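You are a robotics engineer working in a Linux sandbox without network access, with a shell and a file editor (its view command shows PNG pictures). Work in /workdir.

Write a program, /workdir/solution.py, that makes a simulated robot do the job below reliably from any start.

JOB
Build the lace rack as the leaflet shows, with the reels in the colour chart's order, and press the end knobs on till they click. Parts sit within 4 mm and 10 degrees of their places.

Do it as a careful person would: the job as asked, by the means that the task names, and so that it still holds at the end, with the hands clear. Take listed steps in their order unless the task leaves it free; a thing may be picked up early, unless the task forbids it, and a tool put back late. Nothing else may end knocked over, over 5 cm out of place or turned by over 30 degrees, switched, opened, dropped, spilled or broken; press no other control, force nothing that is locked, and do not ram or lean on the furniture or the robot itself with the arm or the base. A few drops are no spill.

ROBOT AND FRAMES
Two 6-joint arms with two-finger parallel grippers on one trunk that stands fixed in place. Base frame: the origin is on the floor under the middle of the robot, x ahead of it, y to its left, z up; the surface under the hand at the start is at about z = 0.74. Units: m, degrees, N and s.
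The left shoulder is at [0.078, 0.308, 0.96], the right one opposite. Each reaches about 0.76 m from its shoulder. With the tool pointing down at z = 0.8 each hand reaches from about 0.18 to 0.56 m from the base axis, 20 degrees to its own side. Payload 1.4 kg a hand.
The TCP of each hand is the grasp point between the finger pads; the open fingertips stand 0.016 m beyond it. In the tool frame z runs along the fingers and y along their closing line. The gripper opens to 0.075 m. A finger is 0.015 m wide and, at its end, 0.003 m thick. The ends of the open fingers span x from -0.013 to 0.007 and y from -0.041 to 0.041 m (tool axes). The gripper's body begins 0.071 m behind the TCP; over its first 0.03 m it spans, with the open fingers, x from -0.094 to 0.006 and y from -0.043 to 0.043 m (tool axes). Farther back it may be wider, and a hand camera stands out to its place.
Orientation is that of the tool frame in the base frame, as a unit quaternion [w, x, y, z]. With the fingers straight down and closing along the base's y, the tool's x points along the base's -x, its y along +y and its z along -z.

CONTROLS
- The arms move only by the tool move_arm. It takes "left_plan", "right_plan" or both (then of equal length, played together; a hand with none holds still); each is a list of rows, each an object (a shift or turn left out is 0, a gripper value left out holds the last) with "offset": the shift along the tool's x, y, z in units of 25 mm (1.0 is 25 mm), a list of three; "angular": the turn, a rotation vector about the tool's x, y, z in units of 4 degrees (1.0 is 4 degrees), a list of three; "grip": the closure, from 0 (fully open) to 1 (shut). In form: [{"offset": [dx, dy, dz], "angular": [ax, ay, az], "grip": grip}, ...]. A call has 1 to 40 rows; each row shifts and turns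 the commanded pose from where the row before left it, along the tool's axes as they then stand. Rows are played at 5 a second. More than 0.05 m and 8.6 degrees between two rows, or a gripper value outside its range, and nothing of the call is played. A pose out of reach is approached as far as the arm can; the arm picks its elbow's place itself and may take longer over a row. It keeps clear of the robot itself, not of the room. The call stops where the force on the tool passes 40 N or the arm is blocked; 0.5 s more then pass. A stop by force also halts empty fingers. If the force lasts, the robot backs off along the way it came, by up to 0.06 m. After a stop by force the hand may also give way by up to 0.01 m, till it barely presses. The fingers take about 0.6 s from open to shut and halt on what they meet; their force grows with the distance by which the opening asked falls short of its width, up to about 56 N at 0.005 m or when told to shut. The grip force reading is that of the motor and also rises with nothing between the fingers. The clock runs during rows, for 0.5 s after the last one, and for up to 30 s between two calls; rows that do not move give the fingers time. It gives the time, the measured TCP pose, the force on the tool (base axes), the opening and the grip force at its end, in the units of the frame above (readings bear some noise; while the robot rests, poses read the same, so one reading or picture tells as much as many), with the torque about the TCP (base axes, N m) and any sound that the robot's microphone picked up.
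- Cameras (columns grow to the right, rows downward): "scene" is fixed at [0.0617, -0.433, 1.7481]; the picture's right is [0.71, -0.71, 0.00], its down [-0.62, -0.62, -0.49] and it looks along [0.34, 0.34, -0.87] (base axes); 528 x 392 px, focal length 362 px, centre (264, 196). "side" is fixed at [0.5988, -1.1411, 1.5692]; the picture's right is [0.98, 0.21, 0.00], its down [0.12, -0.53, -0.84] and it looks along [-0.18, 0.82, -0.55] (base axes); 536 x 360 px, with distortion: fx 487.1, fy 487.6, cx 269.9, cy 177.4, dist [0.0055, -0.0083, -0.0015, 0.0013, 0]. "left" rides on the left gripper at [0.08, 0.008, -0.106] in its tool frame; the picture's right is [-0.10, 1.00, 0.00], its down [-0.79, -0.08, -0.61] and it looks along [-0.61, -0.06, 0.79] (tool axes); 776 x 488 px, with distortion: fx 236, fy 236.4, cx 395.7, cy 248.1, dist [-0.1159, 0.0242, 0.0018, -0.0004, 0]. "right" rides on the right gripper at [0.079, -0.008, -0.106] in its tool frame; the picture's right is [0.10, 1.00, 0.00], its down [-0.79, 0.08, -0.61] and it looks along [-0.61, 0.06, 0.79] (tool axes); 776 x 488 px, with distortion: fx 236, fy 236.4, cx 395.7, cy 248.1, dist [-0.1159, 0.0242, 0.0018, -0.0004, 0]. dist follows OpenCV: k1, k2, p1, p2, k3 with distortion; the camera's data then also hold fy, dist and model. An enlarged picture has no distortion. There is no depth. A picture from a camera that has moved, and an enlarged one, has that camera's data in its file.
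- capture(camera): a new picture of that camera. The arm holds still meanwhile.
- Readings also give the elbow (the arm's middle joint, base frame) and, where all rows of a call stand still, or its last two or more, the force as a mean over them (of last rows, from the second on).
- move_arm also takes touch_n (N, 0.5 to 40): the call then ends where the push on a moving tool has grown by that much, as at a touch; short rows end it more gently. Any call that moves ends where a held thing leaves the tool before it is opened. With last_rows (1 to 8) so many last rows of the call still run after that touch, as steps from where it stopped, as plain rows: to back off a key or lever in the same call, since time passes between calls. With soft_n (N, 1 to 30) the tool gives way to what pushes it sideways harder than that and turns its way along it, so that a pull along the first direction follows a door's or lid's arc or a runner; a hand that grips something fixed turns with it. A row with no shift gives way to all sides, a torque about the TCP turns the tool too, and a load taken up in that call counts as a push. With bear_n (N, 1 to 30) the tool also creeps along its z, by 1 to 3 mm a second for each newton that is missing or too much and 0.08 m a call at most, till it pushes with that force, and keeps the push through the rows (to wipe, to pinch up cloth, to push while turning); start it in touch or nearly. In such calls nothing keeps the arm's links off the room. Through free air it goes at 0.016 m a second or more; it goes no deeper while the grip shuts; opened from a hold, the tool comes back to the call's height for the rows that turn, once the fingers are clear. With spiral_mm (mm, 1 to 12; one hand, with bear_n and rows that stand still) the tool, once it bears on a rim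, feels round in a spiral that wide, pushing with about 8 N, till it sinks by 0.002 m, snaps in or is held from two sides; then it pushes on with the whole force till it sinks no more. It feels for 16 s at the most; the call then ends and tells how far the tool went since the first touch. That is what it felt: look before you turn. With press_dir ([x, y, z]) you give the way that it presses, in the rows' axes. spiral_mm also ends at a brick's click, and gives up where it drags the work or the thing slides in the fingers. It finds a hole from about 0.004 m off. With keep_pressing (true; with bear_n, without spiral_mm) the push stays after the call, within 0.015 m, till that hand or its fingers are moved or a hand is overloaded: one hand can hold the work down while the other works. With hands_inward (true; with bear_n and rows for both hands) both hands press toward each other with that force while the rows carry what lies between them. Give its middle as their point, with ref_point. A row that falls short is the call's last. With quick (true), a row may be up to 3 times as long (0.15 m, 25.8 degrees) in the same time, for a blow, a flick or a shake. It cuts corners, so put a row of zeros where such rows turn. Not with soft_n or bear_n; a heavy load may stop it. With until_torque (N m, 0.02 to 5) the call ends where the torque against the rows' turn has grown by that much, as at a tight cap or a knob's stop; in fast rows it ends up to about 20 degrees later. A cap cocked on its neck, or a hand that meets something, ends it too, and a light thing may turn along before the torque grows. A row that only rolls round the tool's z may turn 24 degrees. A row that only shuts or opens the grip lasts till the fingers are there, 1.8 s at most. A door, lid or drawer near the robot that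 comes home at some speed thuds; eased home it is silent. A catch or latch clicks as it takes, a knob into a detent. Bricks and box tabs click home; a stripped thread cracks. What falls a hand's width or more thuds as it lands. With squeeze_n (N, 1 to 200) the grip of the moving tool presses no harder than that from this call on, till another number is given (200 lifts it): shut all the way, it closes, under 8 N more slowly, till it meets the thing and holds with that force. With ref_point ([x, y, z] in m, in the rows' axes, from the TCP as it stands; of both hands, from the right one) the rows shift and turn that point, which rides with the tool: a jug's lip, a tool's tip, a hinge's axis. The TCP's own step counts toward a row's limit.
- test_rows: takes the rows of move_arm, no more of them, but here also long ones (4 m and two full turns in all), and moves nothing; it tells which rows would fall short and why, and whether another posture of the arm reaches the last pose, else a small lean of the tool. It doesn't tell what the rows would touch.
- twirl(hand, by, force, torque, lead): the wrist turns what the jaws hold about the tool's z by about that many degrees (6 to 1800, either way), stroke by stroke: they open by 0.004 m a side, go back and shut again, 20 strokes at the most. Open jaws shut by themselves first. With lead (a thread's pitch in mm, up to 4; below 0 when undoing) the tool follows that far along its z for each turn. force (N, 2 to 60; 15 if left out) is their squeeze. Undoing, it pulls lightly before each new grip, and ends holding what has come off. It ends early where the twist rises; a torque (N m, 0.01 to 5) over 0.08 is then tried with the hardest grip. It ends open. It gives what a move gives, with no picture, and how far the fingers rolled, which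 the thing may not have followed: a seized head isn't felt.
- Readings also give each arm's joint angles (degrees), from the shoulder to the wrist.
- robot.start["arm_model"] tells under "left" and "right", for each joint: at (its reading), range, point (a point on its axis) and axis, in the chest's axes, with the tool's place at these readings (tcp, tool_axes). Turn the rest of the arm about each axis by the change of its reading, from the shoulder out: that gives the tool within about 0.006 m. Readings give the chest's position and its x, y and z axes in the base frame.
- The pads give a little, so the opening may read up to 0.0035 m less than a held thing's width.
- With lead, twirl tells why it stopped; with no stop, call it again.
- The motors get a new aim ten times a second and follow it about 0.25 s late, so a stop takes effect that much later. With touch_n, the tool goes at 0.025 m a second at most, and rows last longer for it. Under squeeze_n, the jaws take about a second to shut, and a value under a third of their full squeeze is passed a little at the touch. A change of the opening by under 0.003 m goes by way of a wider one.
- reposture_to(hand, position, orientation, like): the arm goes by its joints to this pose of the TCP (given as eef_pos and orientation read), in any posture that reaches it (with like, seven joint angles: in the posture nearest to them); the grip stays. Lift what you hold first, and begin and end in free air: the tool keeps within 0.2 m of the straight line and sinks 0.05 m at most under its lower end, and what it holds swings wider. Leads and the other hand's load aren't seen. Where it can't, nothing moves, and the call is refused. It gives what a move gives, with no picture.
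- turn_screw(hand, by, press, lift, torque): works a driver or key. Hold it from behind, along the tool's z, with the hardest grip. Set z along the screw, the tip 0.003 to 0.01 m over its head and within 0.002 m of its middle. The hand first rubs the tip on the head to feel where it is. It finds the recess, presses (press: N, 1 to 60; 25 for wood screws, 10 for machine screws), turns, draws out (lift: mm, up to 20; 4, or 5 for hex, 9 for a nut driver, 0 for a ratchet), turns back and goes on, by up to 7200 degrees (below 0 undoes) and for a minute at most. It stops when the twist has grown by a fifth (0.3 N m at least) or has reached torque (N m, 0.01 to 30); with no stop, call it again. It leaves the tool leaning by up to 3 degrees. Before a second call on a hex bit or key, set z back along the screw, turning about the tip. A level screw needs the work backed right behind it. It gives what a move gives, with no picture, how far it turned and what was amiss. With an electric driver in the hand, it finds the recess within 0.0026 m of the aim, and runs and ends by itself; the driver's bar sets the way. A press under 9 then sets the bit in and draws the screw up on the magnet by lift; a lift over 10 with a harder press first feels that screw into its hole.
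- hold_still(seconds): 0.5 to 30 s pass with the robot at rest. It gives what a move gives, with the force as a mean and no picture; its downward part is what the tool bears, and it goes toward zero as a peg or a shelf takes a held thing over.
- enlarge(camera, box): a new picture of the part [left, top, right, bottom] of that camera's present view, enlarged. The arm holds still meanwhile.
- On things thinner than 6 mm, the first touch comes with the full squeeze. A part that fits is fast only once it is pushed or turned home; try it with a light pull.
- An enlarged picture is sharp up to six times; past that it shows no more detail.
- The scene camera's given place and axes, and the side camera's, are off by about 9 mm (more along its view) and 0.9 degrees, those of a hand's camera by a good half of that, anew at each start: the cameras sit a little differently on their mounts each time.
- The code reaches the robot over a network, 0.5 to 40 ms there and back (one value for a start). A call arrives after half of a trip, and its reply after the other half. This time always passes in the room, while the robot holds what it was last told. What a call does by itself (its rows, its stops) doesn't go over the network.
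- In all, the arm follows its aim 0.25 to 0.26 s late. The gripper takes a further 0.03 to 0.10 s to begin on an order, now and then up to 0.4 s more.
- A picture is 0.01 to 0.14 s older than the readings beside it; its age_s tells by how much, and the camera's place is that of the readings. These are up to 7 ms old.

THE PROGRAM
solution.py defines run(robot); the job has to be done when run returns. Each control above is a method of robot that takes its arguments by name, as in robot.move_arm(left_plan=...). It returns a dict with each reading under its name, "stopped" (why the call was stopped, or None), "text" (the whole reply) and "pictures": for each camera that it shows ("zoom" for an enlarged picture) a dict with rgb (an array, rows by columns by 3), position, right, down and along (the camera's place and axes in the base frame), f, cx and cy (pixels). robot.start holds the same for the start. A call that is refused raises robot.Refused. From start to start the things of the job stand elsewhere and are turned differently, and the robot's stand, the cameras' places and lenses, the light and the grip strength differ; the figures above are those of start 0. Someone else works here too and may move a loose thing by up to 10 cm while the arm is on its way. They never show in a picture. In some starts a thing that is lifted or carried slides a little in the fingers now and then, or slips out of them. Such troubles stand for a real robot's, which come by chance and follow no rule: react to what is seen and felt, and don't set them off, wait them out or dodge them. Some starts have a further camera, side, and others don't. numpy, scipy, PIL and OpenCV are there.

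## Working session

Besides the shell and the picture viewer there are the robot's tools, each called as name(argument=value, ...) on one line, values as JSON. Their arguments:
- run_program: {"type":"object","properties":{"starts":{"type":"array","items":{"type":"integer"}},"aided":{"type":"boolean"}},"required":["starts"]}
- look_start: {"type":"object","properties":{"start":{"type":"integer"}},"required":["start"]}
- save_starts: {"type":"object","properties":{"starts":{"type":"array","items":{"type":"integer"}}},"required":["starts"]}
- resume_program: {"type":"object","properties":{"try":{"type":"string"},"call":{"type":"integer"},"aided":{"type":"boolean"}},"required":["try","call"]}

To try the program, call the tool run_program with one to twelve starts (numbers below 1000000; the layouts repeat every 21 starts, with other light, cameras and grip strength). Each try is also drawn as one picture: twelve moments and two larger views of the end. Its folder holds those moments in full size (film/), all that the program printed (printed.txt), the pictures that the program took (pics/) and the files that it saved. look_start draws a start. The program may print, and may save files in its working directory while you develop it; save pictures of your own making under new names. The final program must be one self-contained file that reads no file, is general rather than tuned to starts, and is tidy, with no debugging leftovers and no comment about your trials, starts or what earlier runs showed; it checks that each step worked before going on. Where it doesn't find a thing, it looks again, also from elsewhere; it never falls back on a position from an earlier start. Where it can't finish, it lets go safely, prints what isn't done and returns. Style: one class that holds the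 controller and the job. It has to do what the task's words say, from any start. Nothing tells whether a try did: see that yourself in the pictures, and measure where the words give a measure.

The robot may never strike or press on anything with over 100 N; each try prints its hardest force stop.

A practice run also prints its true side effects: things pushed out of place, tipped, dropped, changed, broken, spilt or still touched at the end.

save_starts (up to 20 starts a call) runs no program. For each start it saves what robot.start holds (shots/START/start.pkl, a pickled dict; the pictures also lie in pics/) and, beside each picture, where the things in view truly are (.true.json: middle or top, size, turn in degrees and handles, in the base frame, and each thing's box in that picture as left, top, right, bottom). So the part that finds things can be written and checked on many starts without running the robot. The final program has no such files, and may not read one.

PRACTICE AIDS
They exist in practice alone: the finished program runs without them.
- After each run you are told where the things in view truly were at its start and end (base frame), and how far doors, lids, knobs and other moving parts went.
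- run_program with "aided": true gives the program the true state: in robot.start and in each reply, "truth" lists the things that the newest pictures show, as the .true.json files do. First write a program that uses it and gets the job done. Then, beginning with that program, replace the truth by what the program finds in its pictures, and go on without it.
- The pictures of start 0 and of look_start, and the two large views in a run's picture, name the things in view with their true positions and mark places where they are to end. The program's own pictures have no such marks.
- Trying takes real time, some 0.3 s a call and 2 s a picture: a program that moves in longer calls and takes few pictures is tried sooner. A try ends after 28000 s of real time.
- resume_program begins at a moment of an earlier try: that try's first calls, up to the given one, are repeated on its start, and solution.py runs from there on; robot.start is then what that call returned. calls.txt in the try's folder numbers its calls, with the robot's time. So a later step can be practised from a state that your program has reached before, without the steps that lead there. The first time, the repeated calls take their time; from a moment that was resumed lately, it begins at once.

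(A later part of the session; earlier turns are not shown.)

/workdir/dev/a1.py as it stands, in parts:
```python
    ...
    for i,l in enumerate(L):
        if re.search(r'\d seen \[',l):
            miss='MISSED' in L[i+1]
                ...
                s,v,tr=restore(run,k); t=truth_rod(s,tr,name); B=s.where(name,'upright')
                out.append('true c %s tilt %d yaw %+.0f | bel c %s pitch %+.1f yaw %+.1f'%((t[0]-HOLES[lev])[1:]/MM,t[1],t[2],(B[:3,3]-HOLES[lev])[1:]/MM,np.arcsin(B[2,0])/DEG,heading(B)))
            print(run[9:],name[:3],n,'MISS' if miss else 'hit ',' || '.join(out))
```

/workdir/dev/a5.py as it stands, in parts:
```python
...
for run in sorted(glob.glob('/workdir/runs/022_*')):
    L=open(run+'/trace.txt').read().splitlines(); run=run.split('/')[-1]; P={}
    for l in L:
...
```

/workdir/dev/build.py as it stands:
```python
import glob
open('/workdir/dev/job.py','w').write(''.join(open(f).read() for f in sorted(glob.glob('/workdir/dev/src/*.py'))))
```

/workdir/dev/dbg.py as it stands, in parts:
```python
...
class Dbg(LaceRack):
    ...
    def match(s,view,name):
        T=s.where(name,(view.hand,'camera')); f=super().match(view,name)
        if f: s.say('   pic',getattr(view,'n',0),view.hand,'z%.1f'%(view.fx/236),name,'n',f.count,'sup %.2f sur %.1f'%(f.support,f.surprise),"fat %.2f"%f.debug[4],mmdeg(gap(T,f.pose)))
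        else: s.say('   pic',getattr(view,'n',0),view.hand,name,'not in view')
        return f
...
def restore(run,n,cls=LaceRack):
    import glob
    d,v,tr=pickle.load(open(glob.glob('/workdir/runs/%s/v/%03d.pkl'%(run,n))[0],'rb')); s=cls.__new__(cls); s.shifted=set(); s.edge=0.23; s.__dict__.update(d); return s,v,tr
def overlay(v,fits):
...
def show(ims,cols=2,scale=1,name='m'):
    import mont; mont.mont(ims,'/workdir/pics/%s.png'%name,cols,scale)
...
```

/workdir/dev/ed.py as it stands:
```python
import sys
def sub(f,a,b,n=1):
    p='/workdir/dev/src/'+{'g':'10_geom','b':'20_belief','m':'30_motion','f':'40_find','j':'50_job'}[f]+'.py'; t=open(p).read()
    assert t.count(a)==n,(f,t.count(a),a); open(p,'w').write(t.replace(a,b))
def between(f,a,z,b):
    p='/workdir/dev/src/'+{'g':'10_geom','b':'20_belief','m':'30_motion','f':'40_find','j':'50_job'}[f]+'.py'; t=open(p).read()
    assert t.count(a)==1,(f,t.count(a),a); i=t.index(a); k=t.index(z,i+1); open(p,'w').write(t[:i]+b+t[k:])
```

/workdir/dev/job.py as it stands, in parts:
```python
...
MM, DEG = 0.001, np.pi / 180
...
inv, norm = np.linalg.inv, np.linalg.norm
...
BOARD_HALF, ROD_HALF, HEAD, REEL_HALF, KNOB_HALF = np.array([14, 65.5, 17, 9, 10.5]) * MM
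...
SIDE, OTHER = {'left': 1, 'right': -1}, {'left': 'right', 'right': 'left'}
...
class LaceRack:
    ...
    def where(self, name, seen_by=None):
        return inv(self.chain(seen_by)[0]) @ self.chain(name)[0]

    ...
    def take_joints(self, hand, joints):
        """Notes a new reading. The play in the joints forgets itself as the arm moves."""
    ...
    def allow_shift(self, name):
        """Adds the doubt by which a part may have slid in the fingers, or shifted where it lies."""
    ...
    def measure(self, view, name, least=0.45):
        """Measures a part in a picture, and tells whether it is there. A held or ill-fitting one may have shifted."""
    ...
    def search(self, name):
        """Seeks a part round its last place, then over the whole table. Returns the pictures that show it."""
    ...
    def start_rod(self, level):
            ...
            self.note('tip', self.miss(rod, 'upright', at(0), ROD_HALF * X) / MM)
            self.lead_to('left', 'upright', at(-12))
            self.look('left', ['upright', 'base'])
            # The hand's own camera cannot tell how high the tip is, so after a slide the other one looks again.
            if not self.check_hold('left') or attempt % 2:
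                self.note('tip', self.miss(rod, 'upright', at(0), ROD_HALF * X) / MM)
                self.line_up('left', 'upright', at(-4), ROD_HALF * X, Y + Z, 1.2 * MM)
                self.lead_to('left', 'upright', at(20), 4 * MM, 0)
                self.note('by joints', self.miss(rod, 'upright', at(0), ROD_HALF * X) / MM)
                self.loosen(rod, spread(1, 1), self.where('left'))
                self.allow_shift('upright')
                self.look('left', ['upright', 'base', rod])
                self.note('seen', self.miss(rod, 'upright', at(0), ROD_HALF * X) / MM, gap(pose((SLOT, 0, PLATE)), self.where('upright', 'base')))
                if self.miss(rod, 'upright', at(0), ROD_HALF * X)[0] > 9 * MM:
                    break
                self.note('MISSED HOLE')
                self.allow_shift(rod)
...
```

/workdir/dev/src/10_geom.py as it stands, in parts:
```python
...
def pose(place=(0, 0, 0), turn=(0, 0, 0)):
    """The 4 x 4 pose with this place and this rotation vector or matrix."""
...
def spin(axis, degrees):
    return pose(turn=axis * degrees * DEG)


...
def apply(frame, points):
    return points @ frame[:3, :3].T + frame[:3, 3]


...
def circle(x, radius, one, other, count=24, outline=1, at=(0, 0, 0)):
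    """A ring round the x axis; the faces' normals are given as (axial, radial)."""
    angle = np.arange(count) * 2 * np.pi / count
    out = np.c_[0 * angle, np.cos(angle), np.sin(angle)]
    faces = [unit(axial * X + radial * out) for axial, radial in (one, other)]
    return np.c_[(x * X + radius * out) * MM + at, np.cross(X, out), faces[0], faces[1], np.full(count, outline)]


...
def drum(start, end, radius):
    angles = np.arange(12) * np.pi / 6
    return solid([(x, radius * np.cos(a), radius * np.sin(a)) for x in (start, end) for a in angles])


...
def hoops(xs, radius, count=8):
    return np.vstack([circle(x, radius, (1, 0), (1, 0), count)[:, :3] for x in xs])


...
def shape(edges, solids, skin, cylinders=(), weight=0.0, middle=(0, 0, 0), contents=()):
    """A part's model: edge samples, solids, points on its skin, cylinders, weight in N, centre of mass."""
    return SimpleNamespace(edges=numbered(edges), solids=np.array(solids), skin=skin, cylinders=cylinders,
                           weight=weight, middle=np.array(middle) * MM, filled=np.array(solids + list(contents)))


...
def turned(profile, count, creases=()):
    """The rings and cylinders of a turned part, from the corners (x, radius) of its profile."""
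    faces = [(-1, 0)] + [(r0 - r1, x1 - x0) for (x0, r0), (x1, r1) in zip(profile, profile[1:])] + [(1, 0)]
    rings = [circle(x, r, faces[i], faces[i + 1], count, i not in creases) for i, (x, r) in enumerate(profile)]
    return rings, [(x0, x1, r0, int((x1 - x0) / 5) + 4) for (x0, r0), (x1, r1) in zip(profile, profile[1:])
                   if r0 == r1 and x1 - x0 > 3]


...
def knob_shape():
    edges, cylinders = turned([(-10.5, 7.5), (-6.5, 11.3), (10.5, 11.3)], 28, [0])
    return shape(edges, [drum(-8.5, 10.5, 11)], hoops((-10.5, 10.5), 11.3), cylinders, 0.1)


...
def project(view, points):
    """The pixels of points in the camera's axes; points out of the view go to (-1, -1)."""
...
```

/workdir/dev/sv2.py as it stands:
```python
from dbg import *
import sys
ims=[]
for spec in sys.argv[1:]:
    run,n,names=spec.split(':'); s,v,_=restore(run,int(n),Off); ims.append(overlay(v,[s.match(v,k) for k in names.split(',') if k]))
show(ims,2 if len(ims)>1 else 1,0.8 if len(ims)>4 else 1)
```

```bash
cd /workdir/dev; cat > r1.py <<'EOF'
# replay the pictures of a rod's carry through the present filter; compare the tip with the truth
from dbg import *
import re,sys
def tip_truth(s,tr,name):
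    U=[t for t in tr if 'upright' in t['name']]; Rs=[t for t in tr if 'rod' in t['name'] and 'tray' not in t['name']]
    if not U or not Rs: return None
    U=U[0]; c=s.where(name)[:3,3]; R=min(Rs,key=lambda t:norm(t['centre']-c))
    F=pose(U['centre'])@spin(Z,U['yaw']); loc=apply(inv(F),np.array(R['centre']))+[0,0,0.084]
    yaw=((R['yaw']-U['yaw']+45)%90-45)*DEG; p=(90-R['tilt'])*DEG
    return loc+ROD_HALF*np.array([np.cos(yaw),np.sin(yaw),np.sin(p)]),p/DEG
E=[]
for run in sorted(glob.glob('/workdir/runs/%s*'%sys.argv[1])):
    L=open(run+'/trace.txt').read().splitlines(); run=run.split('/')[-1]; s=None
    for i,l in enumerate(L):
        m=re.search(r'at grasp (\w+ rod)',l)
        if m: rod=m.group(1); s=None; seq=[]; last=None; contact=False; ev=''; tries=0; armed=True
        if 'TROUBLE' in l or 'STEP' in l: armed=False
        if not globals().get('armed'): continue
        m=re.search(r'pic (\d+) (\w+) z\S+ (.*) n \d+ sup',l)
        if m and not contact:
            n,name=int(m.group(1)),m.group(3)
            if (n,name)==last: continue
            if s is None: s,v,tr=restore(run,n,Off); s.verbose=False; s.note=lambda *w:None
            elif n!=last[0]:
                d,v,tr=restore(run,n)
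                for h in SIDE: s.take_joints(h,d.arms[h].joints)
            last=(n,name); s.shifted=set(); ok=s.measure(v,name)
            if name==rod: ev+=('S' if s.shifted else '.' if ok else '?').replace('S','S' if v.hand=='left' else 'R'); old=restore(run,n+1)[0] if os.path.exists('/workdir/runs/%s/v/%03d.pkl'%(run,n+1)) else None
        if 'by joints' in l:
            contact=True; t=tip_truth(s,tr,rod); B=s.where(rod,'upright'); d=restore(run,last[0])[0]; O=d.where(rod,'upright')
            e=(apply(B,ROD_HALF*X)-t[0])/MM; o=(apply(O,ROD_HALF*X)-t[0])/MM; E.append((tries,*e,*o))
            print(run[9:],rod[:3],tries,'new',e,'pitch %+.1f'%(np.arcsin(B[2,0])/DEG-t[1]),'old',o,'pitch %+.1f'%(np.arcsin(O[2,0])/DEG-t[1]),ev,'MISS' if any('MISSED' in x for x in L[i:i+12]) else 'hit'); ev=''; tries+=1
        if re.search(r'\d seen \[',l):
            contact=False
            if 'MISSED' not in L[i+1]: armed=False
E=np.array(E)
for k in (E[:,0]==0,E[:,0]>0): print('mean',E[k,1:].mean(0),'sd',E[k,1:].std(0))
EOF
time python3 r1.py 022_
```

```text
126 low 0 new [-0.1  0.7 -0.5] pitch -0.1 old [-0.2  0.6 -0.7] pitch -0.1 .... hit
126 mid 0 new [-1.  -7.5  0.8] pitch +0.6 old [ 1.4 -8.5 -5.2] pitch -3.3 ...S... hit
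126 hig 0 new [ 0.5 -4.  -0.2] pitch +0.8 old [ 0.3 -4.2  0.1] pitch +0.8 .... hit
127 low 0 new [ 1.4 -0.3  3.2] pitch +4.2 old [-1.2 -0.  -0.7] pitch -0.1 ...S hit
127 mid 0 new [2.9 1.9 4.9] pitch +6.4 old [-0.4  1.9 -0.4] pitch +0.9 ...SS.S hit
127 hig 0 new [-0.3  0.2  0.6] pitch +0.4 old [-0.9  0.2  0.8] pitch +0.2 S... hit
128 low 0 new [ -0.5 -11.1   0.8] pitch +0.9 old [ -0.4 -11.1   0.6] pitch +0.8 .... hit
128 mid 0 new [ 0.2 -2.8 -1.5] pitch -0.9 old [ 0.  -2.8 -1.7] pitch -1.1 .... hit
128 hig 0 new [ 0.1 -3.2 -0.1] pitch +0.3 old [-0.1 -3.4  0.8] pitch +0.7 .... MISS
128 hig 1 new [ 0.4 -5.9  0.7] pitch +0.9 old [ 2.  -6.8  3.3] pitch +3.0 ... MISS
128 hig 2 new [  1.4 -12.4  -0.1] pitch +0.2 old [  6.2 -14.3   4.6] pitch +4.7 ...... MISS
128 hig 3 new [-1.2 -7.3  1.3] pitch +2.3 old [ 4.1 -7.9  3.2] pitch +3.1 ..S MISS
128 hig 4 new [  0.7 -15.6  -0.5] pitch +0.0 old [  8.1 -18.2   5.3] pitch +6.6 ... MISS
128 hig 0 new [-0.6 -0.3 -0.5] pitch +0.8 old [-2.2  0.1 -1.6] pitch +0.1 .... MISS
128 hig 1 new [-0.6 -4.4  0.2] pitch +0.5 old [ 3.7 -5.4  3.8] pitch +2.0 ... MISS
128 hig 2 new [  2.3 -19.9   0.7] pitch +0.5 old [ 19.6 -20.5   3.2] pitch +9.0 ...... hit
130 low 0 new [-1.4  1.5 -0.3] pitch +0.2 old [-1.5  1.5 -1.2] pitch +0.2 .... hit
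130 mid 0 new [ 0.   3.8 -0.3] pitch +0.0 old [-0.2  3.8  0.4] pitch +1.1 .... hit
130 hig 0 new [-1.   1.1  5.7] pitch +1.5 old [ 0.3  1.6 -1.3] pitch -0.0 ..R. hit
131 low 0 new [-0.8 -1.   0.3] pitch +0.3 old [-2.6 -0.7 -0.9] pitch +0.2 .... hit
131 mid 0 new [-0.   0.7 -0.7] pitch +0.4 old [-0.6  0.8 -0.6] pitch +0.4 .... hit
131 hig 0 new [ 2.3 -4.2  3.5] pitch +5.0 old [-0.2 -4.3  1.3] pitch +1.7 ...S MISS
131 hig 1 new [-0.3 -0.4 -0.3] pitch -0.8 old [ 2.8 -1.2  2.8] pitch +0.4 S.. MISS
131 hig 2 new [  1.3 -13.4  -0.4] pitch -0.8 old [  8.5 -16.2   6.2] pitch +5.0 ... MISS
131 hig 3 new [  2.6 -18.2  -0.4] pitch -0.4 old [ 13.3 -22.2   8.9] pitch +7.9 ... MISS
131 hig 4 new [-1.  -5.1 -0.1] pitch -0.8 old [ 4.9 -6.4  5.2] pitch +2.2 ... MISS
131 hig 5 new [  2.5 -17.5  -0.4] pitch -0.8 old [ 13.1 -21.3   8.5] pitch +6.6 ... MISS
131 hig 0 new [ 1.4 -2.8  3.8] pitch +5.9 old [ 0.  -2.6  1.2] pitch +1.7 ...S MISS
131 hig 1 new [  2.7 -10.3   2.1] pitch +1.2 old [  6.2 -12.    5.6] pitch +3.9 ... MISS
131 hig 2 new [  4.5 -23.   -0.3] pitch -1.2 old [ 19.5 -28.3  11.4] pitch +11.0 S.. MISS
131 hig 3 new [-0.5 -2.2 -0.9] pitch -1.0 old [14.  -2.3 -0. ] pitch +0.7 ... hit
132 low 0 new [-0.  -0.9  0.3] pitch +0.6 old [-0.1 -0.8 -0.4] pitch +0.6 .... hit
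132 mid 0 new [-0.1 -0.3 -0.4] pitch -0.4 old [-0.4 -0.2 -0.7] pitch -0.5 ...SS.. hit
132 hig 0 new [2.  6.2 4. ] pitch +6.3 old [-0.5  7.2 -0.8] pitch +0.8 ...SS.S hit
133 low 0 new [ 0.2 -8.1 -0.1] pitch -0.3 old [-0.9 -8.4 -0.5] pitch -0.5 .... hit
133 mid 0 new [-1.6  2.   2.9] pitch +3.7 old [-0.3  1.5  0.4] pitch +0.3 ...S MISS
133 mid 1 new [-1.7  1.5 -1.1] pitch +0.2 old [2.8 1.3 2.1] pitch +0.6 ... MISS
133 mid 2 new [-1.8  1.6 -1. ] pitch +0.4 old [-0.9  1.4  0.7] pitch +0.6 ... hit
133 hig 0 new [ 0.1 -4.2 -0.5] pitch +0.5 old [-0.1 -4.2 -0.1] pitch +0.7 .... MISS
133 hig 1 new [ 0.8 -1.9 -0.6] pitch -0.1 old [ 2.3 -2.2  1.6] pitch +0.2 ... MISS
133 hig 2 new [ 0.  -1.1 -0.8] pitch -0.1 old [-0.6 -1.1 -0.4] pitch +0.0 ... hit
134 low 0 new [11.7 37.9  0.7] pitch +0.6 old [11.7 37.9  0.4] pitch +0.6 S... hit
134 mid 0 new [-0.1  1.7  0.6] pitch +0.9 old [-0.2  1.5  0.2] pitch +0.8 .... hit
134 hig 0 new [-0.9  0.4  0.2] pitch +1.8 old [-1.2  0.6 -0.5] pitch -0.1 .S.. hit
135 low 0 new [ 0.1 -0.9  1.7] pitch +1.7 old [-1.9 -0.8  0.2] pitch +0.5 .... MISS
135 low 1 new [0.3 0.6 1. ] pitch +0.5 old [-0.1  0.6  0.5] pitch -1.1 ... MISS
135 low 2 new [ 0.2 -0.2  0.8] pitch +0.6 old [-0.  -0.1  0.1] pitch +0.5 ... hit
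135 mid 0 new [-0.1 -1.  -0.2] pitch +0.3 old [-0.2 -1.  -0.4] pitch +0.3 .... MISS
135 mid 1 new [-0.7 -4.   0.3] pitch +0.7 old [ 0.3 -4.1  1.7] pitch +1.1 ... MISS
135 mid 2 new [-0.   0.1  0.6] pitch +0.5 old [-0.1  0.1  0.6] pitch -0.2 ...... hit
135 hig 0 new [ 0.2 -1.6 -0.2] pitch +1.1 old [-0.  -1.6 -0.1] pitch +1.2 .... MISS
135 hig 1 new [ 0.  -5.2  0.1] pitch +1.2 old [ 4.6 -6.3  4. ] pitch +3.5 ... MISS
135 hig 2 new [ -0.  -13.4  -0.2] pitch -0.0 old [ 18.6 -13.7   1.3] pitch +10.7 ...... hit
136 low 0 new [-2.8 -1.  -0.6] pitch +0.2 old [-1.8 -0.9 -0.1] pitch +0.1 ..R. hit
136 mid 0 new [-1.4  1.2 -1. ] pitch -2.0 old [-1.5  1.5 -1.7] pitch +0.3 .S.. hit
137 low 0 new [-1.2 -3.2 -1.8] pitch -2.0 old [-0.1 -3.2 -0.9] pitch +0.1 ..R. hit
137 mid 0 new [ 2.2 17.3 -0.4] pitch +1.1 old [ 1.  17.4 -1.2] pitch -0.1 .... hit
137 hig 0 new [-0.  -0.9 -0.8] pitch +0.6 old [ 0.6 -1.1  0.5] pitch +0.0 .... MISS
137 hig 1 new [-1.  -2.7 -0.3] pitch +1.0 old [-1.3 -2.6 -0.2] pitch +0.9 ... hit
138 low 0 new [-0.9 -0.6 -0. ] pitch +0.2 old [-1.3 -0.5 -0.2] pitch +0.1 .... hit
138 mid 0 new [-0.6  1.  -1.1] pitch -0.0 old [-0.6  1.  -1.2] pitch -0.0 .... hit
138 hig 0 new [-0.2  2.4 -0.2] pitch +2.3 old [-0.5  2.3  0.4] pitch +1.1 .... hit
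mean [ 0.3  0.5  0.6 -0.2  0.6 -0.4] sd [2.2 7.6 1.8 2.1 7.7 1.1]
mean [ 0.4 -7.2  0.   6.1 -8.4  3.4] sd [1.5 7.3 0.8 6.5 8.5 3. ]
real	1m31.790s
user	1m23.143s
sys	0m3.556s
```

```bash
cd /workdir/dev; cat > r2.py <<'EOF'
from dbg import *
import sys
ims=[]
for spec in sys.argv[1:]:
    run,n,name=spec.split(':'); s,v,_=restore('022_start'+run,int(n),Off); a=s.match(v,name); s.allow_shift(name); b=s.match(v,name)
    P=np.vstack([a.debug[0],b.debug[0]]); c=(P.min(0)+P.max(0))/2; x0=int(np.clip(c[0]-120,0,536))
    for f in (a,b):
        im=cv2.resize(v.rgb[:,x0:x0+240],None,fx=2,fy=2,interpolation=cv2.INTER_CUBIC)
        for p,g in zip(*f.debug[:2]): cv2.circle(im,(int((p[0]-x0+.25)*16),int((p[1]+.25)*16)),12,(0,255,0) if g>0.3 else (255,0,0),-1,cv2.LINE_AA,3)
        ims.append(im)
show(ims,4,1)
EOF
for r in 127 131 130; do grep -nE "pic .* (low|high) rod|by joints" ../runs/022_start$r/trace.txt | head -60 | grep -B3 "by joints" | cut -c1-130 | head -12; done
```

```text
358:  147  92    pic 37 right z4.7 low rod n 41 sup 0.80 sur 0.6 [-1.  -0.2  1.6 -0.1 -1.3  0.2]
362:  150  95    pic 39 left z1.7 low rod n 30 sup 0.56 sur 0.2 [ 0.1 -0.  -0.1  0.  -0.  -0. ]
363:  150  95    pic 39 left z1.7 low rod n 32 sup 0.59 sur 1.3 [ 4.6  0.3 -3.5  0.3 -6.9 -0.5]
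366:  153  97 by joints [19.4  0.7  0.3]
--
370:  153  98    pic 40 left z1.0 low rod n 12 sup 0.69 sur 0.3 [ 0.3 -0.   0.5  0.  -2.   0.2]
373:  160 103    pic 41 left z1.5 low rod n 66 sup 0.67 sur 0.7 [ 0.4 -0.5 -0.   0.   0.   0.3]
381:  170 113    pic 42 left z1.5 low rod n 71 sup 0.73 sur 1.3 [-0.9  1.  -0.8  0.   0.9  1.5]
429:  200 146 by joints [18.9  0.   0.1]
--
468:  233 179    pic 67 right z4.8 high rod n 42 sup 0.91 sur 1.0 [-1.   0.1  3.1  0.1 -3.6 -0.1]
472:  236 182    pic 69 left z1.7 high rod n 30 sup 0.70 sur 1.4 [ 0.4 -0.1 -0.1 -0.1 -0.  -0. ]
369:  228 122    pic 41 right z4.8 low rod n 36 sup 0.96 sur 0.8 [-2.1 -0.5  1.1 -0.1 -1.9 -0.6]
374:  231 125    pic 43 left z1.8 low rod n 26 sup 0.73 sur 0.3 [ 0.5 -0.1  0.2 -0.1 -0.  -0.1]
375:  231 125    pic 43 left z1.8 low rod n 30 sup 0.75 sur 1.4 [ 5.8  1.1 -2.   0.2 -3.7 -2. ]
378:  234 127 by joints [21.9 -0.2  0.2]
--
392:  252 144    pic 46 left z1.0 low rod n 72 sup 0.58 sur 1.0 [-1.3 -0.3 -0.6  0.   0.8  0. ]
396:  271 151    pic 47 left z1.0 low rod n 74 sup 0.71 sur 1.2 [-0.1  0.1 -0.5  0.   0.5  0.2]
404:  280 161    pic 48 left z1.0 low rod n 72 sup 0.74 sur 1.0 [-1.  -0.2 -0.6 -0.   1.3  0. ]
440:  321 186 by joints [21.3 -0.   0.5]
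--
481:  379 227    pic 69 right z4.8 high rod n 26 sup 0.70 sur 0.8 [-0.1  0.4  2.   0.2 -2.9 -0.8]
486:  382 230    pic 71 left z1.8 high rod n 30 sup 0.69 sur 1.5 [ 2.4 -0.2  2.  -0.4  0.4  0.4]
459:  204 113    pic 40 right z4.8 low rod n 45 sup 0.78 sur 0.6 [-1.6 -0.   1.2  0.1 -1.6 -0.1]
464:  207 116    pic 42 left z1.8 low rod n 28 sup 0.67 sur 1.1 [ 0.3  0.1  0.1  0.  -0.   0. ]
465:  207 116    pic 42 left z1.8 low rod n 28 sup 0.73 sur 0.5 [-0.9  0.3 -0.6  0.2 -3.2 -0.8]
472:  211 119 by joints [18.3  0.1 -0.1]
--
500:  229 135    pic 45 left z1.0 low rod n 74 sup 0.64 sur 1.1 [-0.4  0.5 -0.4  0.   0.4 -0.1]
510:  248 142    pic 46 left z1.0 low rod n 74 sup 0.73 sur 1.4 [ 0.9  0.3 -0.3  0.   0.3  0.1]
527:  258 152    pic 47 left z1.0 low rod n 74 sup 0.78 sur 1.1 [-1.6  0.8 -0.5 -0.   0.8  1. ]
572:  286 174 by joints [20.6  0.6  0.4]
--
631:  319 205    pic 66 right z4.8 high rod n 41 sup 0.83 sur 1.0 [ 1.1 -0.8  3.5  0.2 -0.8 -1. ]
636:  322 208    pic 68 left z1.8 high rod n 29 sup 0.69 sur 0.5 [ 0.1  0.   0.   0.  -0.   0. ]
```

```bash
cd /workdir/dev; python3 r2.py "127:39:low rod" "131:71:high rod" && echo ok
```

```text
   pic 39 left z1.7 low rod n 30 sup 0.56 sur 0.1 fat -0.00 [ 0. -0. -0. -0.  0.  0.]
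   pic 39 left z1.7 low rod n 30 sup 0.77 sur 0.8 fat -0.05 [ 2.8 -0.  -1.4 -0.1 -5.5 -0.2]
   pic 71 left z1.8 high rod n 30 sup 0.71 sur 1.5 fat -0.03 [ 2.4 -0.1  1.9 -0.3  0.2  0.3]
   pic 71 left z1.8 high rod n 30 sup 0.81 sur 0.7 fat -0.04 [ 2.6 -0.3 -1.2 -0.3 -4.5  0.5]
ok
```

View /workdir/pics/m.png

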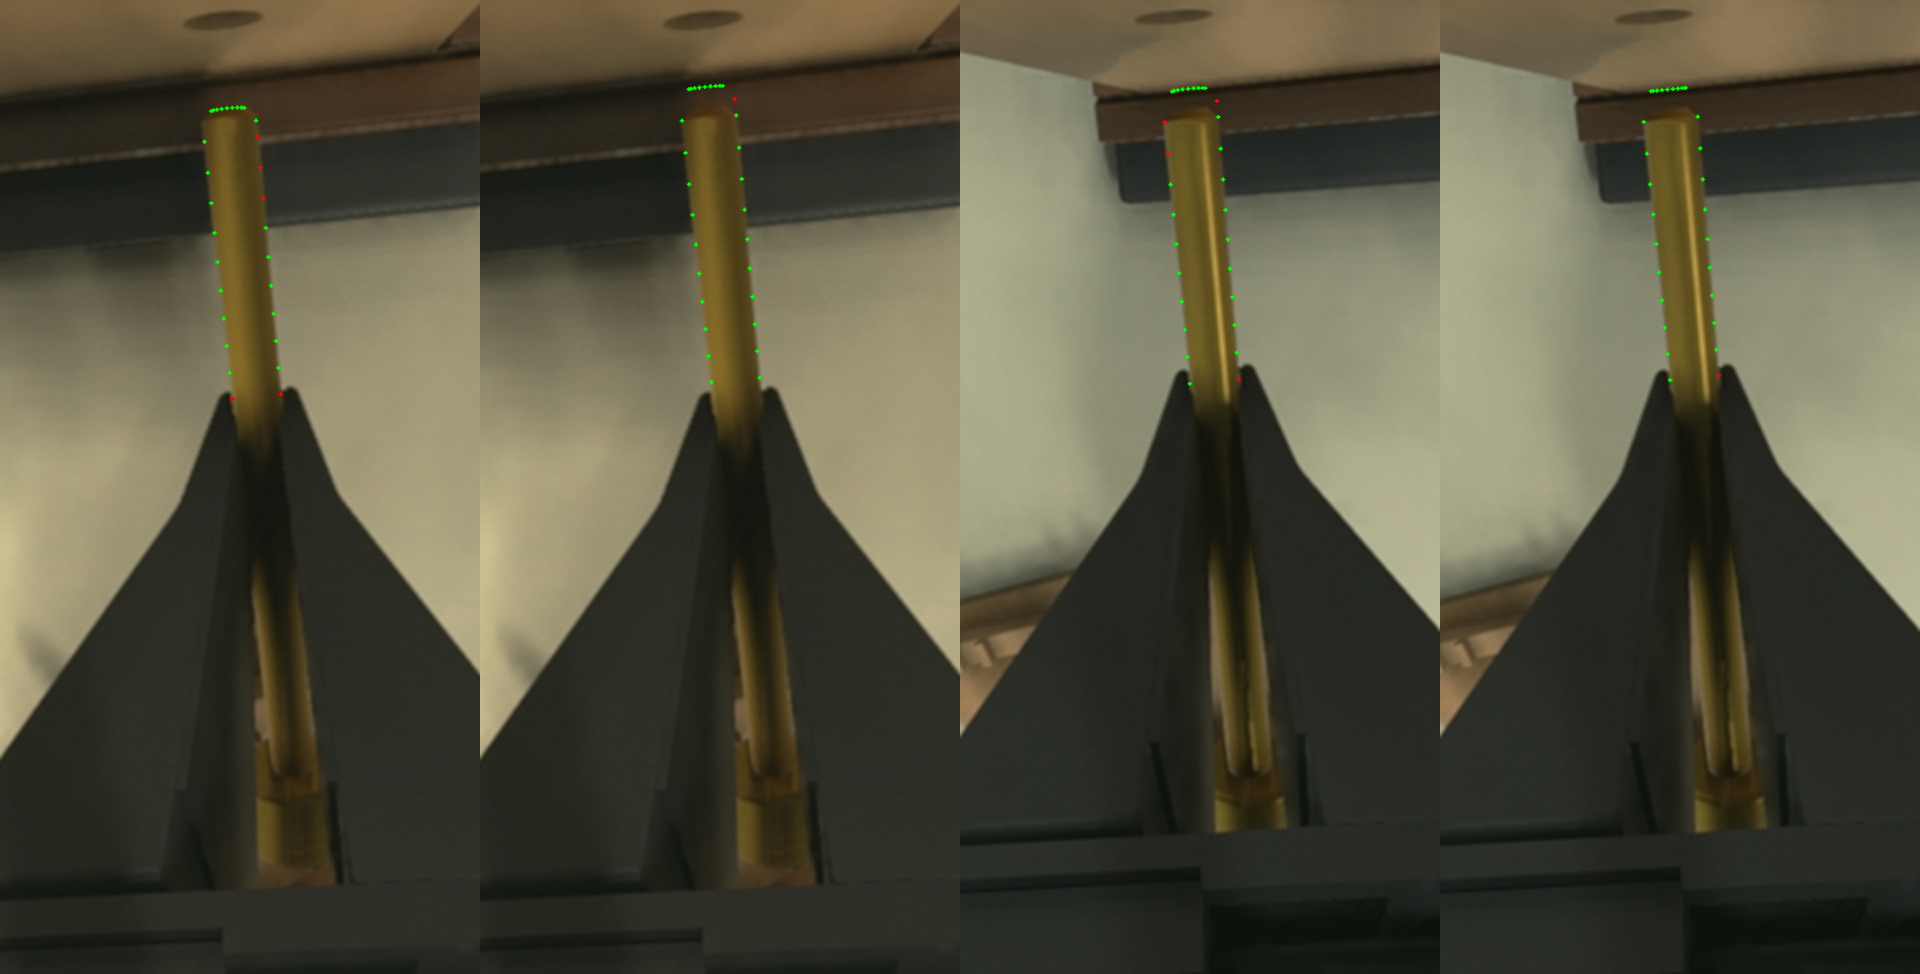

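```bash
cd /workdir/dev; sed -n 615,650p ../runs/022_start130/trace.txt | grep -v ">>" | cut -c1-140; python3 - <<'EOF'
from dbg import *
for n in range(61,70):
    s,v,tr=restore('022_start130',n); c=s.where('high rod')[:3,3]
    R=min([t for t in tr if 'rod' in t['name']],key=lambda t:norm(t['centre']-c)); print(n,v.hand,R['tilt'],(np.array(R['centre'])-s.where('left')[:3,3])/MM, (c-R['centre'])/MM)
EOF
python3 sv2.py "022_start130:66:high rod" "022_start130:68:high rod" "022_start137:38:low rod" "022_start136:38:low rod"
```

```text
  314 199    pic 62 left z1.8 high rod n 28 sup 0.89 sur 1.3 [ 1.8  0.2 -0.2  0.  -0.  -0.2]
  314 199    pic 62 left z1.8 high rod n 28 sup 0.94 sur 0.7 [ 2.1  0.3 -0.5  0.1  2.2  0.8]
  319 202    pic 63 left z1.8 high rod n 28 sup 0.89 sur 0.6 [ 0.2  0.1 -0.2  0.   0.9  0.3]
  319 202    pic 63 left z1.8 high rod n 32 sup 0.72 sur 1.8 [ 7.4  1.3 -2.9  0.2 -2.9 -1.3]
  319 203    pic 64 left z1.8 upright n 70 sup 0.67 sur 1.3 [ 0.8 -0.5 -0.1  0.2  0.2 -0.3]
  319 203    pic 64 left z1.8 base n 79 sup 0.41 sur 2.1 [-1.7 -0.4 -0.7 -0.1  0.3  0.1]
  319 203    pic 64 left z1.8 base n 74 sup 0.32 sur 0.7 [-0.5  1.8  1.2 -0.1 -0.1 -1.1]
  319 203 tip [-63.6   1.3  -0.5]
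  319 204    pic 65 right z2.0 upright n 120 sup 0.77 sur 1.7 [ 2.9  1.1 -0.1 -0.2 -0.  -0.1]
  319 204    pic 65 right z2.0 base n 63 sup 0.51 sur 1.1 [-0.6 -0.7  0.1 -0.   0.1 -0. ]
  319 204    pic 65 right z2.0 base n 52 sup 0.58 sur 0.5 [-0.7 -0.8 -0.1  0.2  0.1 -0.1]
  319 205    pic 66 right z4.8 high rod n 40 sup 0.84 sur 2.5 [ 0.  -0.   2.8  0.1 -0.6 -0.7]
  319 205    pic 66 right z4.8 high rod n 41 sup 0.83 sur 1.0 [ 1.1 -0.8  3.5  0.2 -0.8 -1. ]
  319 205 tip [-63.9   1.4   2.7]
  322 207    pic 67 left z1.9 upright n 120 sup 0.64 sur 0.8 [ 0.5 -0.3  0.9 -0.1 -0.1  0. ]
  322 207    pic 67 left z1.9 base n 67 sup 0.80 sur 0.7 [ 0.3  0.1  0.2 -0.   0.  -0. ]
  322 208    pic 68 left z1.8 high rod n 29 sup 0.69 sur 0.5 [ 0.1  0.   0.   0.  -0.   0. ]
  322 208    pic 68 left z1.8 high rod n 28 sup 0.67 sur 0.5 [ 0.3  0.5 -2.  -0.2 -2.1 -0.4]
  322 208 tip [-12.2   0.9   0.7]
  324 209   line up [ 1.3 -1.9 -0.9]
  325 210   line up [-0.1 -1.1 -0.6]
  326 211   line up [0.2 1.4 1.1]
  327 212   line up [0.3 1.4 1.9]
  329 213 by joints [19.8 -0.8  0. ]
  329 214    pic 69 left z1.0 upright n 76 sup 0.79 sur 1.2 [ 0.5  0.4 -0.1  0.5 -0.3  0.1]
  329 214    pic 69 left z1.0 base n 69 sup 0.76 sur 0.5 [ 0.5  0.   0.  -0.1 -0.   0. ]
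61 left 90 [ -4.5  15.6 -29.7] [ 9.5 -3.2 -0.6]
62 left 90 [-5.4 17.1 -8.5] [10.3 -3.8  0.5]
63 left 90 [-4.4 17.  -7.4] [ 5.1 -4.8 -1.4]
64 left 90 [-4.4 17.  -7.5] [ 5.1 -4.9 -1.5]
65 right 90 [-4.8 16.2 -7.3] [ 5.4 -4.2 -1.7]
66 right 90 [-6.1 17.  -7.4] [ 6.7 -5.  -1.6]
67 left 90 [-5.6 18.  -7.3] [ 6.4 -5.6  0.3]
68 left 90 [-5.6 17.6 -6.7] [ 6.5 -5.3 -0.4]
69 left 90 [-4.9 16.8 -6.4] [ 5.7 -4.5 -0.6]
   pic 66 right z4.8 high rod n 40 sup 0.84 sur 2.6 fat 0.13 [-0.1 -0.   2.9  0.1 -0.6 -0.8]
   pic 68 left z1.8 high rod n 29 sup 0.67 sur 0.3 fat 0.09 [ 0.1 -0.   0.  -0.  -0.   0. ]
   pic 38 left z1.0 low rod n 28 sup 0.95 sur 0.5 fat 0.01 [ 0.1  0.1 -0.   0.   0.1  0. ]
   pic 38 left z1.5 low rod n 30 sup 0.96 sur 0.1 fat 0.05 [ 0.  0.  0. -0. -0.  0.]
```

```bash
cd /workdir/dev; cat > k1.py <<'EOF'
from dbg import *
import re
rows=[]
for run in sorted(glob.glob('/workdir/runs/022_*')):
    L=open(run+'/trace.txt').read().splitlines(); run=run.split('/')[-1]; done=set()
    for l in L:
        m=re.search(r'pic (\d+) (\w+) z(\S+) (\w+ knob) n (\d+) sup (\S+)',l)
        if not m or float(m.group(3))<3 or float(m.group(6))<0.7 or m.group(1) in done: continue
        done.add(m.group(1)); s,v,_=restore(run,int(m.group(1))); name=m.group(4)
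        if s.parent[name] is not None: continue
        f=s.match(v,name); eye=inv(f.pose)[:3,3]; a0=np.arctan2(eye[2],eye[1]); xs=np.arange(-12,12,0.1); im=np.sqrt(v.rgb.astype(np.float32)+8)
        ang=np.arcsin(abs(eye[0])/norm(eye))/DEG
        if ang>62: continue
        prof=0
        for a in a0+np.linspace(-0.8,0.8,15):
            P=np.c_[xs,np.full(len(xs),11.4*np.cos(a)),np.full(len(xs),11.4*np.sin(a))]*MM; px=project(v,apply(f.pose,P)).astype(np.float32)
            prof=prof+cv2.remap(im,px[None,:,0],px[None,:,1],cv2.INTER_LINEAR)[0]/15
        g=norm(prof[4:]-prof[:-4],axis=1); pk=[i for i in range(1,len(g)-1) if g[i]>g[i-1] and g[i]>=g[i+1] and g[i]>0.3]
        print(run[9:],m.group(1),'ang %.0f'%ang,' '.join('%.1f(%.1f)'%(xs[i+2],g[i]) for i in pk))
EOF
python3 k1.py | head -40; cd ../runs; grep -A1 -E "knob \[" 022_start*/trace.txt | grep -c . ; for r in 022_start*; do awk '/STEP the first knob/{p=1} p' $r/trace.txt | grep -E "by joints|NO SNAP|press [0-9]" | awk -v r=$r '{ $1="";$2=""; printf "%s |", substr($0,1,30)} END{print ""}' | cut -c1-900; done
```

```text
126 190 ang 30 -11.6(0.3) -6.9(1.4) -6.3(0.8) -5.9(0.3) -0.5(0.5) -0.2(1.3) 0.4(0.8) 1.4(1.7) 8.8(0.4) 9.3(0.4) 9.7(1.1) 10.4(4.4)
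126 193 ang 36 -6.9(1.1) -6.3(0.8) -0.7(0.4) 0.2(1.2) 0.6(0.7) 1.6(0.4) 9.3(0.3) 9.7(0.4) 10.1(1.5) 10.9(2.4)
407
  by joints [-9.1 0.3 -0.8] |  by joints [-9.4 1.2 -0.9] |
  by joints [-9.7 -0.3 0.6] |  press 3 [-11.4 -0. 0.8] [-68 |  by joints [-3.8 -0.5 -1.6] |  press 3 [-10.6 -0.6 0. ] [-6 |  by joints [-4.5 -0. 0.2] |  press 3 [-12.2 -0.2 1.8] [-6 |

  by joints [-9.7 0.5 -0.1] |  press 3 [-11.1 0.4 0.8] [-67 |  by joints [-9.8 0.2 -0.6] |  press 3 [-11.9 -0. 0.3] [-68 |  by joints [-9.3 0.7 -0.4] |  press 3 [-11.1 -0.5 0.1] [-6 |
  by joints [-7.5 -0.6 -0.4] |  press 3 [-8.4 -0.7 0.2] [-66 |  press 6 [-9.3 -0.7 1. ] [-65 |
  by joints [-2.7 -0.6 -0.1] |  press 3 [-9.9 -0.4 1.1] [-67 |  by joints [-2.6 0.4 -0.4] |  press 3 [-8.9 -0.9 1.7] [-67 |  by joints [-5.1 0.2 0.1] |  press 3 [-11.8 -0.6 1.3] [-6 |
  by joints [-7.7 -0.9 -1.4] |  by joints [-3.6 -0.5 -1.2] |  press 3 [-5.1 -0.4 -0.6] [-6 |  press 6 [-11.2 -1. 0.9] [-66 |  by joints [-0.8 4.3 -3.2] |  press 3 [-2.3 4.5 -3.1] [-71 |  press 6 [-3.7 3.9 -2.2] [-70 |  press 9 [-4.6 4.2 -1.6] [-69 |  press 13 [-6.6 4.5 -1.2] [-6 |  press 17 [-7.9 4. -0.2] [-68 |  NO SNAP |  by joints [-8.2 0.5 -1.2] |  press 3 [-9.7 0.2 -1.3] [-72 |  press 6 [-11.2 -0.3 -0.6] [- |  press 9 [-12.4 -0.6 -0.5] [- |  press 13 [-13.7 -1. 0.1] [-6 |  press 17 [-14.6 -1.1 0.4] [- |  NO SNAP |  by joints [-8. 0.3 -1.7] |  press 3 [-10.3 0.2 -0.9] [-7 |  press 6 [-11.2 0.3 0.1] [-71 |  press 9 [-12.1 0.1 0.5] [-70 |  press 13 [-13.7 -0.6 1.2] [- |  press 17 [-14.9 -0.7 0.7] [- |  NO SNAP |  by joints [-7. -0.8 -4.8] |  press 3 [-8.3 -0.9 -4.2] [-6 |  press 6 [-9.9 -0.8 -2.6] [-6 |  press 9 [-11.1 -1.3 -2.3] [- |  press 13 [-12.3 -1.7 -1.8] [ |  press 17 [-13.7 -2
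  by joints [-8.1 -0.7 -0.6] |  by joints [-9.9 -1.1 -0.8] |  press 3 [-11.8 -1.2 -0.6] [- |  by joints [-8.2 -0.2 -1. ] |  press 3 [-9.9 -0.4 0. ] [-66 |


  by joints [-9.5 -0.7 0.4] |
  by joints [-9.8 0.4 -0.6] |  by joints [-9. 0. -1.5] |  press 3 [-10.7 -0. -0.8] [-6 |  by joints [-8.7 0.3 -0.5] |  press 3 [-10.6 0.1 0.3] [-66 |
```

```bash
cd /workdir/dev; grep -v ">>" ../runs/022_start133/trace.txt | awk '/STEP the third knob/{p=1} p' | grep -E "knob|SHIFT|by joints|SNAP" | head -64 | cut -c1-150
```

```text
  940 711 STEP the third knob
  950 713 PICK third knob left 0.9720
  955 716    pic 235 left z4.6 third knob n 70 sup 0.58 sur 1.4 [ 1.2  0.7 -2.3 -0.   0.1  0. ]
  957 718    pic 236 left z4.8 third knob n 63 sup 0.60 sur 1.1 [ 1.   0.6 -0.3  0.  -0.1  0. ]
  958 719 at grasp third knob [ 1.4 -0.5  0.4 -0.   0.3 -0.2]
  961 722    pic 237 left z4.9 third knob n 38 sup 0.74 sur 0.8 [ 0.8 -0.8  0.3 -0.   0.2 -0.6]
  961 722    pic 237 left z4.9 third knob n 38 sup 0.76 sur 0.4 [ 1.1 -1.2  0.4 -0.   0.3 -0.4]
  961 722 knob to [ 305. -135.] 0.8400
  974 724    pic 238 left z1.5 third knob n 39 sup 0.74 sur 0.8 [ 0.4 -0.2 -0.1  0.1  0.   0.2]
  974 724    pic 238 left z1.5 third knob n 39 sup 0.76 sur 0.6 [ 0.8 -0.7  0.   0.3 -0.4  0.1]
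  980 728    pic 239 left z4.7 third knob n 67 sup 0.66 sur 2.1 [-2.6 -1.9  1.5  0.   0.1 -0.2]
  987 729 PICK third knob right 1.8355
  992 732    pic 240 right z4.9 third knob n 70 sup 0.85 sur 1.5 [-0.6 -0.4 -2.5  0.   0.   0.1]
  993 734    pic 241 right z4.9 third knob n 56 sup 0.87 sur 1.1 [ 0.1 -1.3  0.2  0.  -0.1  0. ]
  996 736 at grasp third knob [ 0.6 -1.   0.4 -0.   0.2  0. ]
  998 739    pic 242 right z4.9 third knob n 44 sup 0.88 sur 0.8 [-0.3 -1.1  0.4  0.  -0.   0.2]
  998 739    pic 242 right z4.9 third knob n 45 sup 0.85 sur 0.3 [-0.4 -1.1  0.4  0.  -0.2  0.3]
 1017 748    pic 244 right z4.9 third knob n 45 sup 0.56 sur 0.4 [-0.2 -0.   0.1 -0.   0.1 -0.1]
 1017 748    pic 244 right z4.9 third knob n 45 sup 0.63 sur 0.6 [-1.7  0.  -0.1  0.1 -0.3  0.5]
 1017 749    pic 245 left z1.5 third knob n 30 sup 0.72 sur 0.7 [-0.6  0.5 -0.5  0.   0.1 -0.4]
 1017 749    pic 245 left z1.5 third knob n 33 sup 0.89 sur 1.0 [ 2.5 -0.7  0.3  0.  -2.5 -5.7]
 1017 749   SHIFTED third knob right
 1017 750   SHIFTED high rod upright
 1017 751    pic 247 right z3.8 third knob n 39 sup 0.49 sur 2.2 [ 1.1 -1.4  0.2  0.1 -0.1  1.1]
 1017 751    pic 247 right z3.8 third knob n 39 sup 0.74 sur 1.7 [-6.4 -2.6  0.5  0.  -0.5 -0.8]
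 1017 751   SHIFTED third knob right
 1017 751 knob [20.4  0.2 33. ] [-0.4 -6.9  1.1 -0.2 -2.  -5.5]
 1020 753    pic 248 right z2.2 third knob n 45 sup 0.53 sur 0.7 [ 0.1  0.  -0.1  0.  -0.4 -0.6]
 1020 753    pic 248 right z2.2 third knob n 52 sup 0.64 sur 1.6 [ 4.9  1.7 -0.8  0.1  4.6  8.6]
 1020 753 knob [ 9.8  0.2 -2.5]
 1023 755 by joints [-0.8  4.3 -3.2]
 1032 761 NO SNAP
 1035 764    pic 249 right z4.9 third knob n 45 sup 0.64 sur 0.7 [-0.5 -0.1  0.   0.   0.2  0.3]
 1035 764    pic 249 right z4.9 third knob n 45 sup 0.68 sur 1.3 [ 3.5  1.5 -0.5  0.2  1.8  8.4]
 1035 765    pic 250 left z1.5 third knob n 21 sup 0.25 sur 0.9 [ 0.6  0.4  1.  -0.   0.2  0. ]
 1035 765    pic 250 left z1.5 third knob n 15 sup 0.85 sur 1.7 [ 1.7  6.2 -1.5 -0.   1.3  0.3]
 1035 765   SHIFTED third knob right
 1035 765   SHIFTED grey high rod
 1035 767    pic 252 right z3.9 third knob n 46 sup 0.56 sur 3.2 [ 4.2 -2.5  1.3  0.   1.9  8. ]
 1035 767    pic 252 right z3.9 third knob n 45 sup 0.58 sur 1.5 [ 2.5 -2.6  1.4 -0.   2.2  8.4]
 1035 767 knob [13.5  0.1 20.5] [ 6.5  5.4 -1.1  0.5  4.1  8.1]
 1038 769    pic 253 right z2.1 third knob n 59 sup 0.72 sur 0.8 [ 0.  -0.1  0.3 -0.  -0.2  0. ]
 1038 769    pic 253 right z2.1 third knob n 45 sup 0.65 sur 0.4 [ 0.1 -0.1  0.3 -0.1 -0.4  0. ]
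 1038 769 knob [9.7 1.4 1.4]
 1042 772 by joints [-8.2  0.5 -1.2]
 1051 778 NO SNAP
 1054 781    pic 254 right z4.9 third knob n 44 sup 0.55 sur 0.8 [ 0.1  0.   0.2 -0.  -0.  -0.3]
 1054 781    pic 254 right z4.9 third knob n 45 sup 0.64 sur 0.5 [-1.4 -0.1  0.1  0.  -0.8 -0.3]
 1054 782    pic 255 left z1.5 third knob n 29 sup 0.76 sur 1.6 [ 0.8  2.  -0.6  0.   0.1 -0.2]
 1054 782    pic 255 left z1.5 third knob n 34 sup 0.91 sur 1.3 [ 4.3  0.7  0.2 -0.1 -1.5 -4.5]
 1054 782   SHIFTED third knob right
 1054 784    pic 257 right z3.9 third knob n 46 sup 0.59 sur 1.9 [-2.9  0.2 -0.4  0.1  1.2  3.7]
 1054 784    pic 257 right z3.9 third knob n 45 sup 0.61 sur 1.1 [-3.7  0.3 -0.3  0.1  1.2  4.6]
 1054 784 knob [21.4  1.2 26.7] [-1.4 -0.9 -1.1 -0.1 -0.9 -1.7]
 1057 786    pic 258 right z2.1 third knob n 45 sup 0.58 sur 0.8 [-0.   0.1  0.1 -0.   0.1  0.5]
 1057 786    pic 258 right z2.1 third knob n 44 sup 0.62 sur 0.4 [ 0.5  0.2  0.2 -0.1 -0.   1.4]
 1057 786   SHIFTED grey high rod
 1057 786 knob [10.7  2.   1.9]
 1061 789 by joints [-8.   0.3 -1.7]
 1070 795 NO SNAP
 1072 796 TROUBLE the third knob does not snap on
 1080 799    pic 259 right z1.0 third knob n 46 sup 0.83 sur 1.3 [-0.   0.2 -0.3  0.  -0.1 -0.1]
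 1080 799    pic 259 right z1.0 third knob n 46 sup 0.84 sur 0.5 [ 0.3  0.1 -0.3  0.1 -0.4 -1.3]
 1085 803    pic 260 right z4.9 third knob n 56 sup 0.88 sur 0.8 [-0.7  1.4 -1.7  0.  -0.1  0.1]
```

```bash
cd /workdir/dev; cat > e1.py <<'EOF'
from ed import *
between('g',"def knob_shape():","@lru_cache",'''def knob_shape():
    edges, cylinders = turned([(-10.5, 7.5), (-6.5, 11.3), (10.5, 11.3)], 28, [0])
    edges += [circle(x, 11.3, (0, 1), (0, 1), 20, 0) for x in (-0.2, 1.4)] + [circle(10.5, 4.8, (1, 0), (1, 0), 16, 0)]
    return shape(edges, [drum(-8.5, 10.5, 11)], hoops((-10.5, 10.5), 11.3), cylinders, 0.1)


''')
EOF
python3 e1.py; python3 build.py; cat > sv4.py <<'EOF'
from dbg import *
import sys
ims=[]
for spec in sys.argv[1:]:
    run,n,name=spec.split(':'); s,v,_=restore(run if '_' in run else '022_start'+run,int(n),Off); a=s.match(v,name); s.allow_shift(name); b=s.match(v,name)
    P=np.vstack([a.debug[0],b.debug[0]]); c=(P.min(0)+P.max(0))/2; h=int(min(np.ptp(P,axis=0).max()*0.75+10,244)); x0=int(np.clip(c[0]-h,0,776-2*h)); y0=int(np.clip(c[1]-h,0,488-2*h)); k=240/h
    for f in (a,b):
        im=cv2.resize(v.rgb[y0:y0+2*h,x0:x0+2*h],(480,480),interpolation=cv2.INTER_CUBIC); im=(255*(im/255)**0.7).astype(np.uint8)
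        for p,g in zip(*f.debug[:2]): cv2.circle(im,(int(((p[0]-x0+.5)*k-.5)*8),int(((p[1]-y0+.5)*k-.5)*8)),12,(0,255,0) if g>0.3 else (255,0,0),-1,cv2.LINE_AA,3)
        ims.append(im)
show(ims,4,1)
EOF
python3 sv4.py "133:242:third knob" "133:244:third knob" "133:245:third knob" "133:247:third knob" "133:235:third knob" "133:240:third knob"
```

```text
   pic 242 right z4.9 third knob n 53 sup 0.89 sur 0.8 fat 0.07 [-0.  -1.1  0.4  0.   0.   0.1]
   pic 242 right z4.9 third knob n 51 sup 0.88 sur 0.3 fat 0.08 [ 0.2 -1.1  0.4  0.  -0.1  0.3]
   pic 244 right z4.9 third knob n 52 sup 0.61 sur 0.5 fat 0.07 [-0.1 -0.1  0.1 -0.   0.2 -0.2]
   pic 244 right z4.9 third knob n 51 sup 0.67 sur 0.5 fat 0.02 [-1.3 -0.1 -0.1  0.1 -0.5  0.3]
   pic 245 left z1.5 third knob n 56 sup 0.64 sur 0.7 fat -0.16 [-0.7  0.5 -0.3  0.   0.2 -0.5]
   pic 245 left z1.5 third knob n 55 sup 0.67 sur 0.7 fat -0.01 [-2.4  1.3 -0.6  0.   0.  -1.9]
   pic 247 right z3.8 third knob n 39 sup 0.51 sur 2.2 fat 0.19 [ 1.6 -1.5  0.2  0.1 -0.2  0.9]
   pic 247 right z3.8 third knob n 39 sup 0.74 sur 1.3 fat 0.25 [-4.7 -2.6  0.5  0.  -0.5 -1. ]
   pic 235 left z4.6 third knob n 88 sup 0.61 sur 1.3 fat -0.06 [ 0.8  1.2 -2.5 -0.   0.1  0. ]
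   pic 235 left z4.6 third knob n 88 sup 0.62 sur 0.7 fat 0.01 [ 1.9  0.4 -2.3 -0.   0.1 -0.1]
   pic 240 right z4.9 third knob n 78 sup 0.86 sur 1.4 fat 0.11 [ 0.1 -0.4 -2.5 -0.  -0.   0.1]
   pic 240 right z4.9 third knob n 78 sup 0.87 sur 0.5 fat 0.09 [-0.2 -0.4 -2.5 -0.  -0.2  0.2]
```

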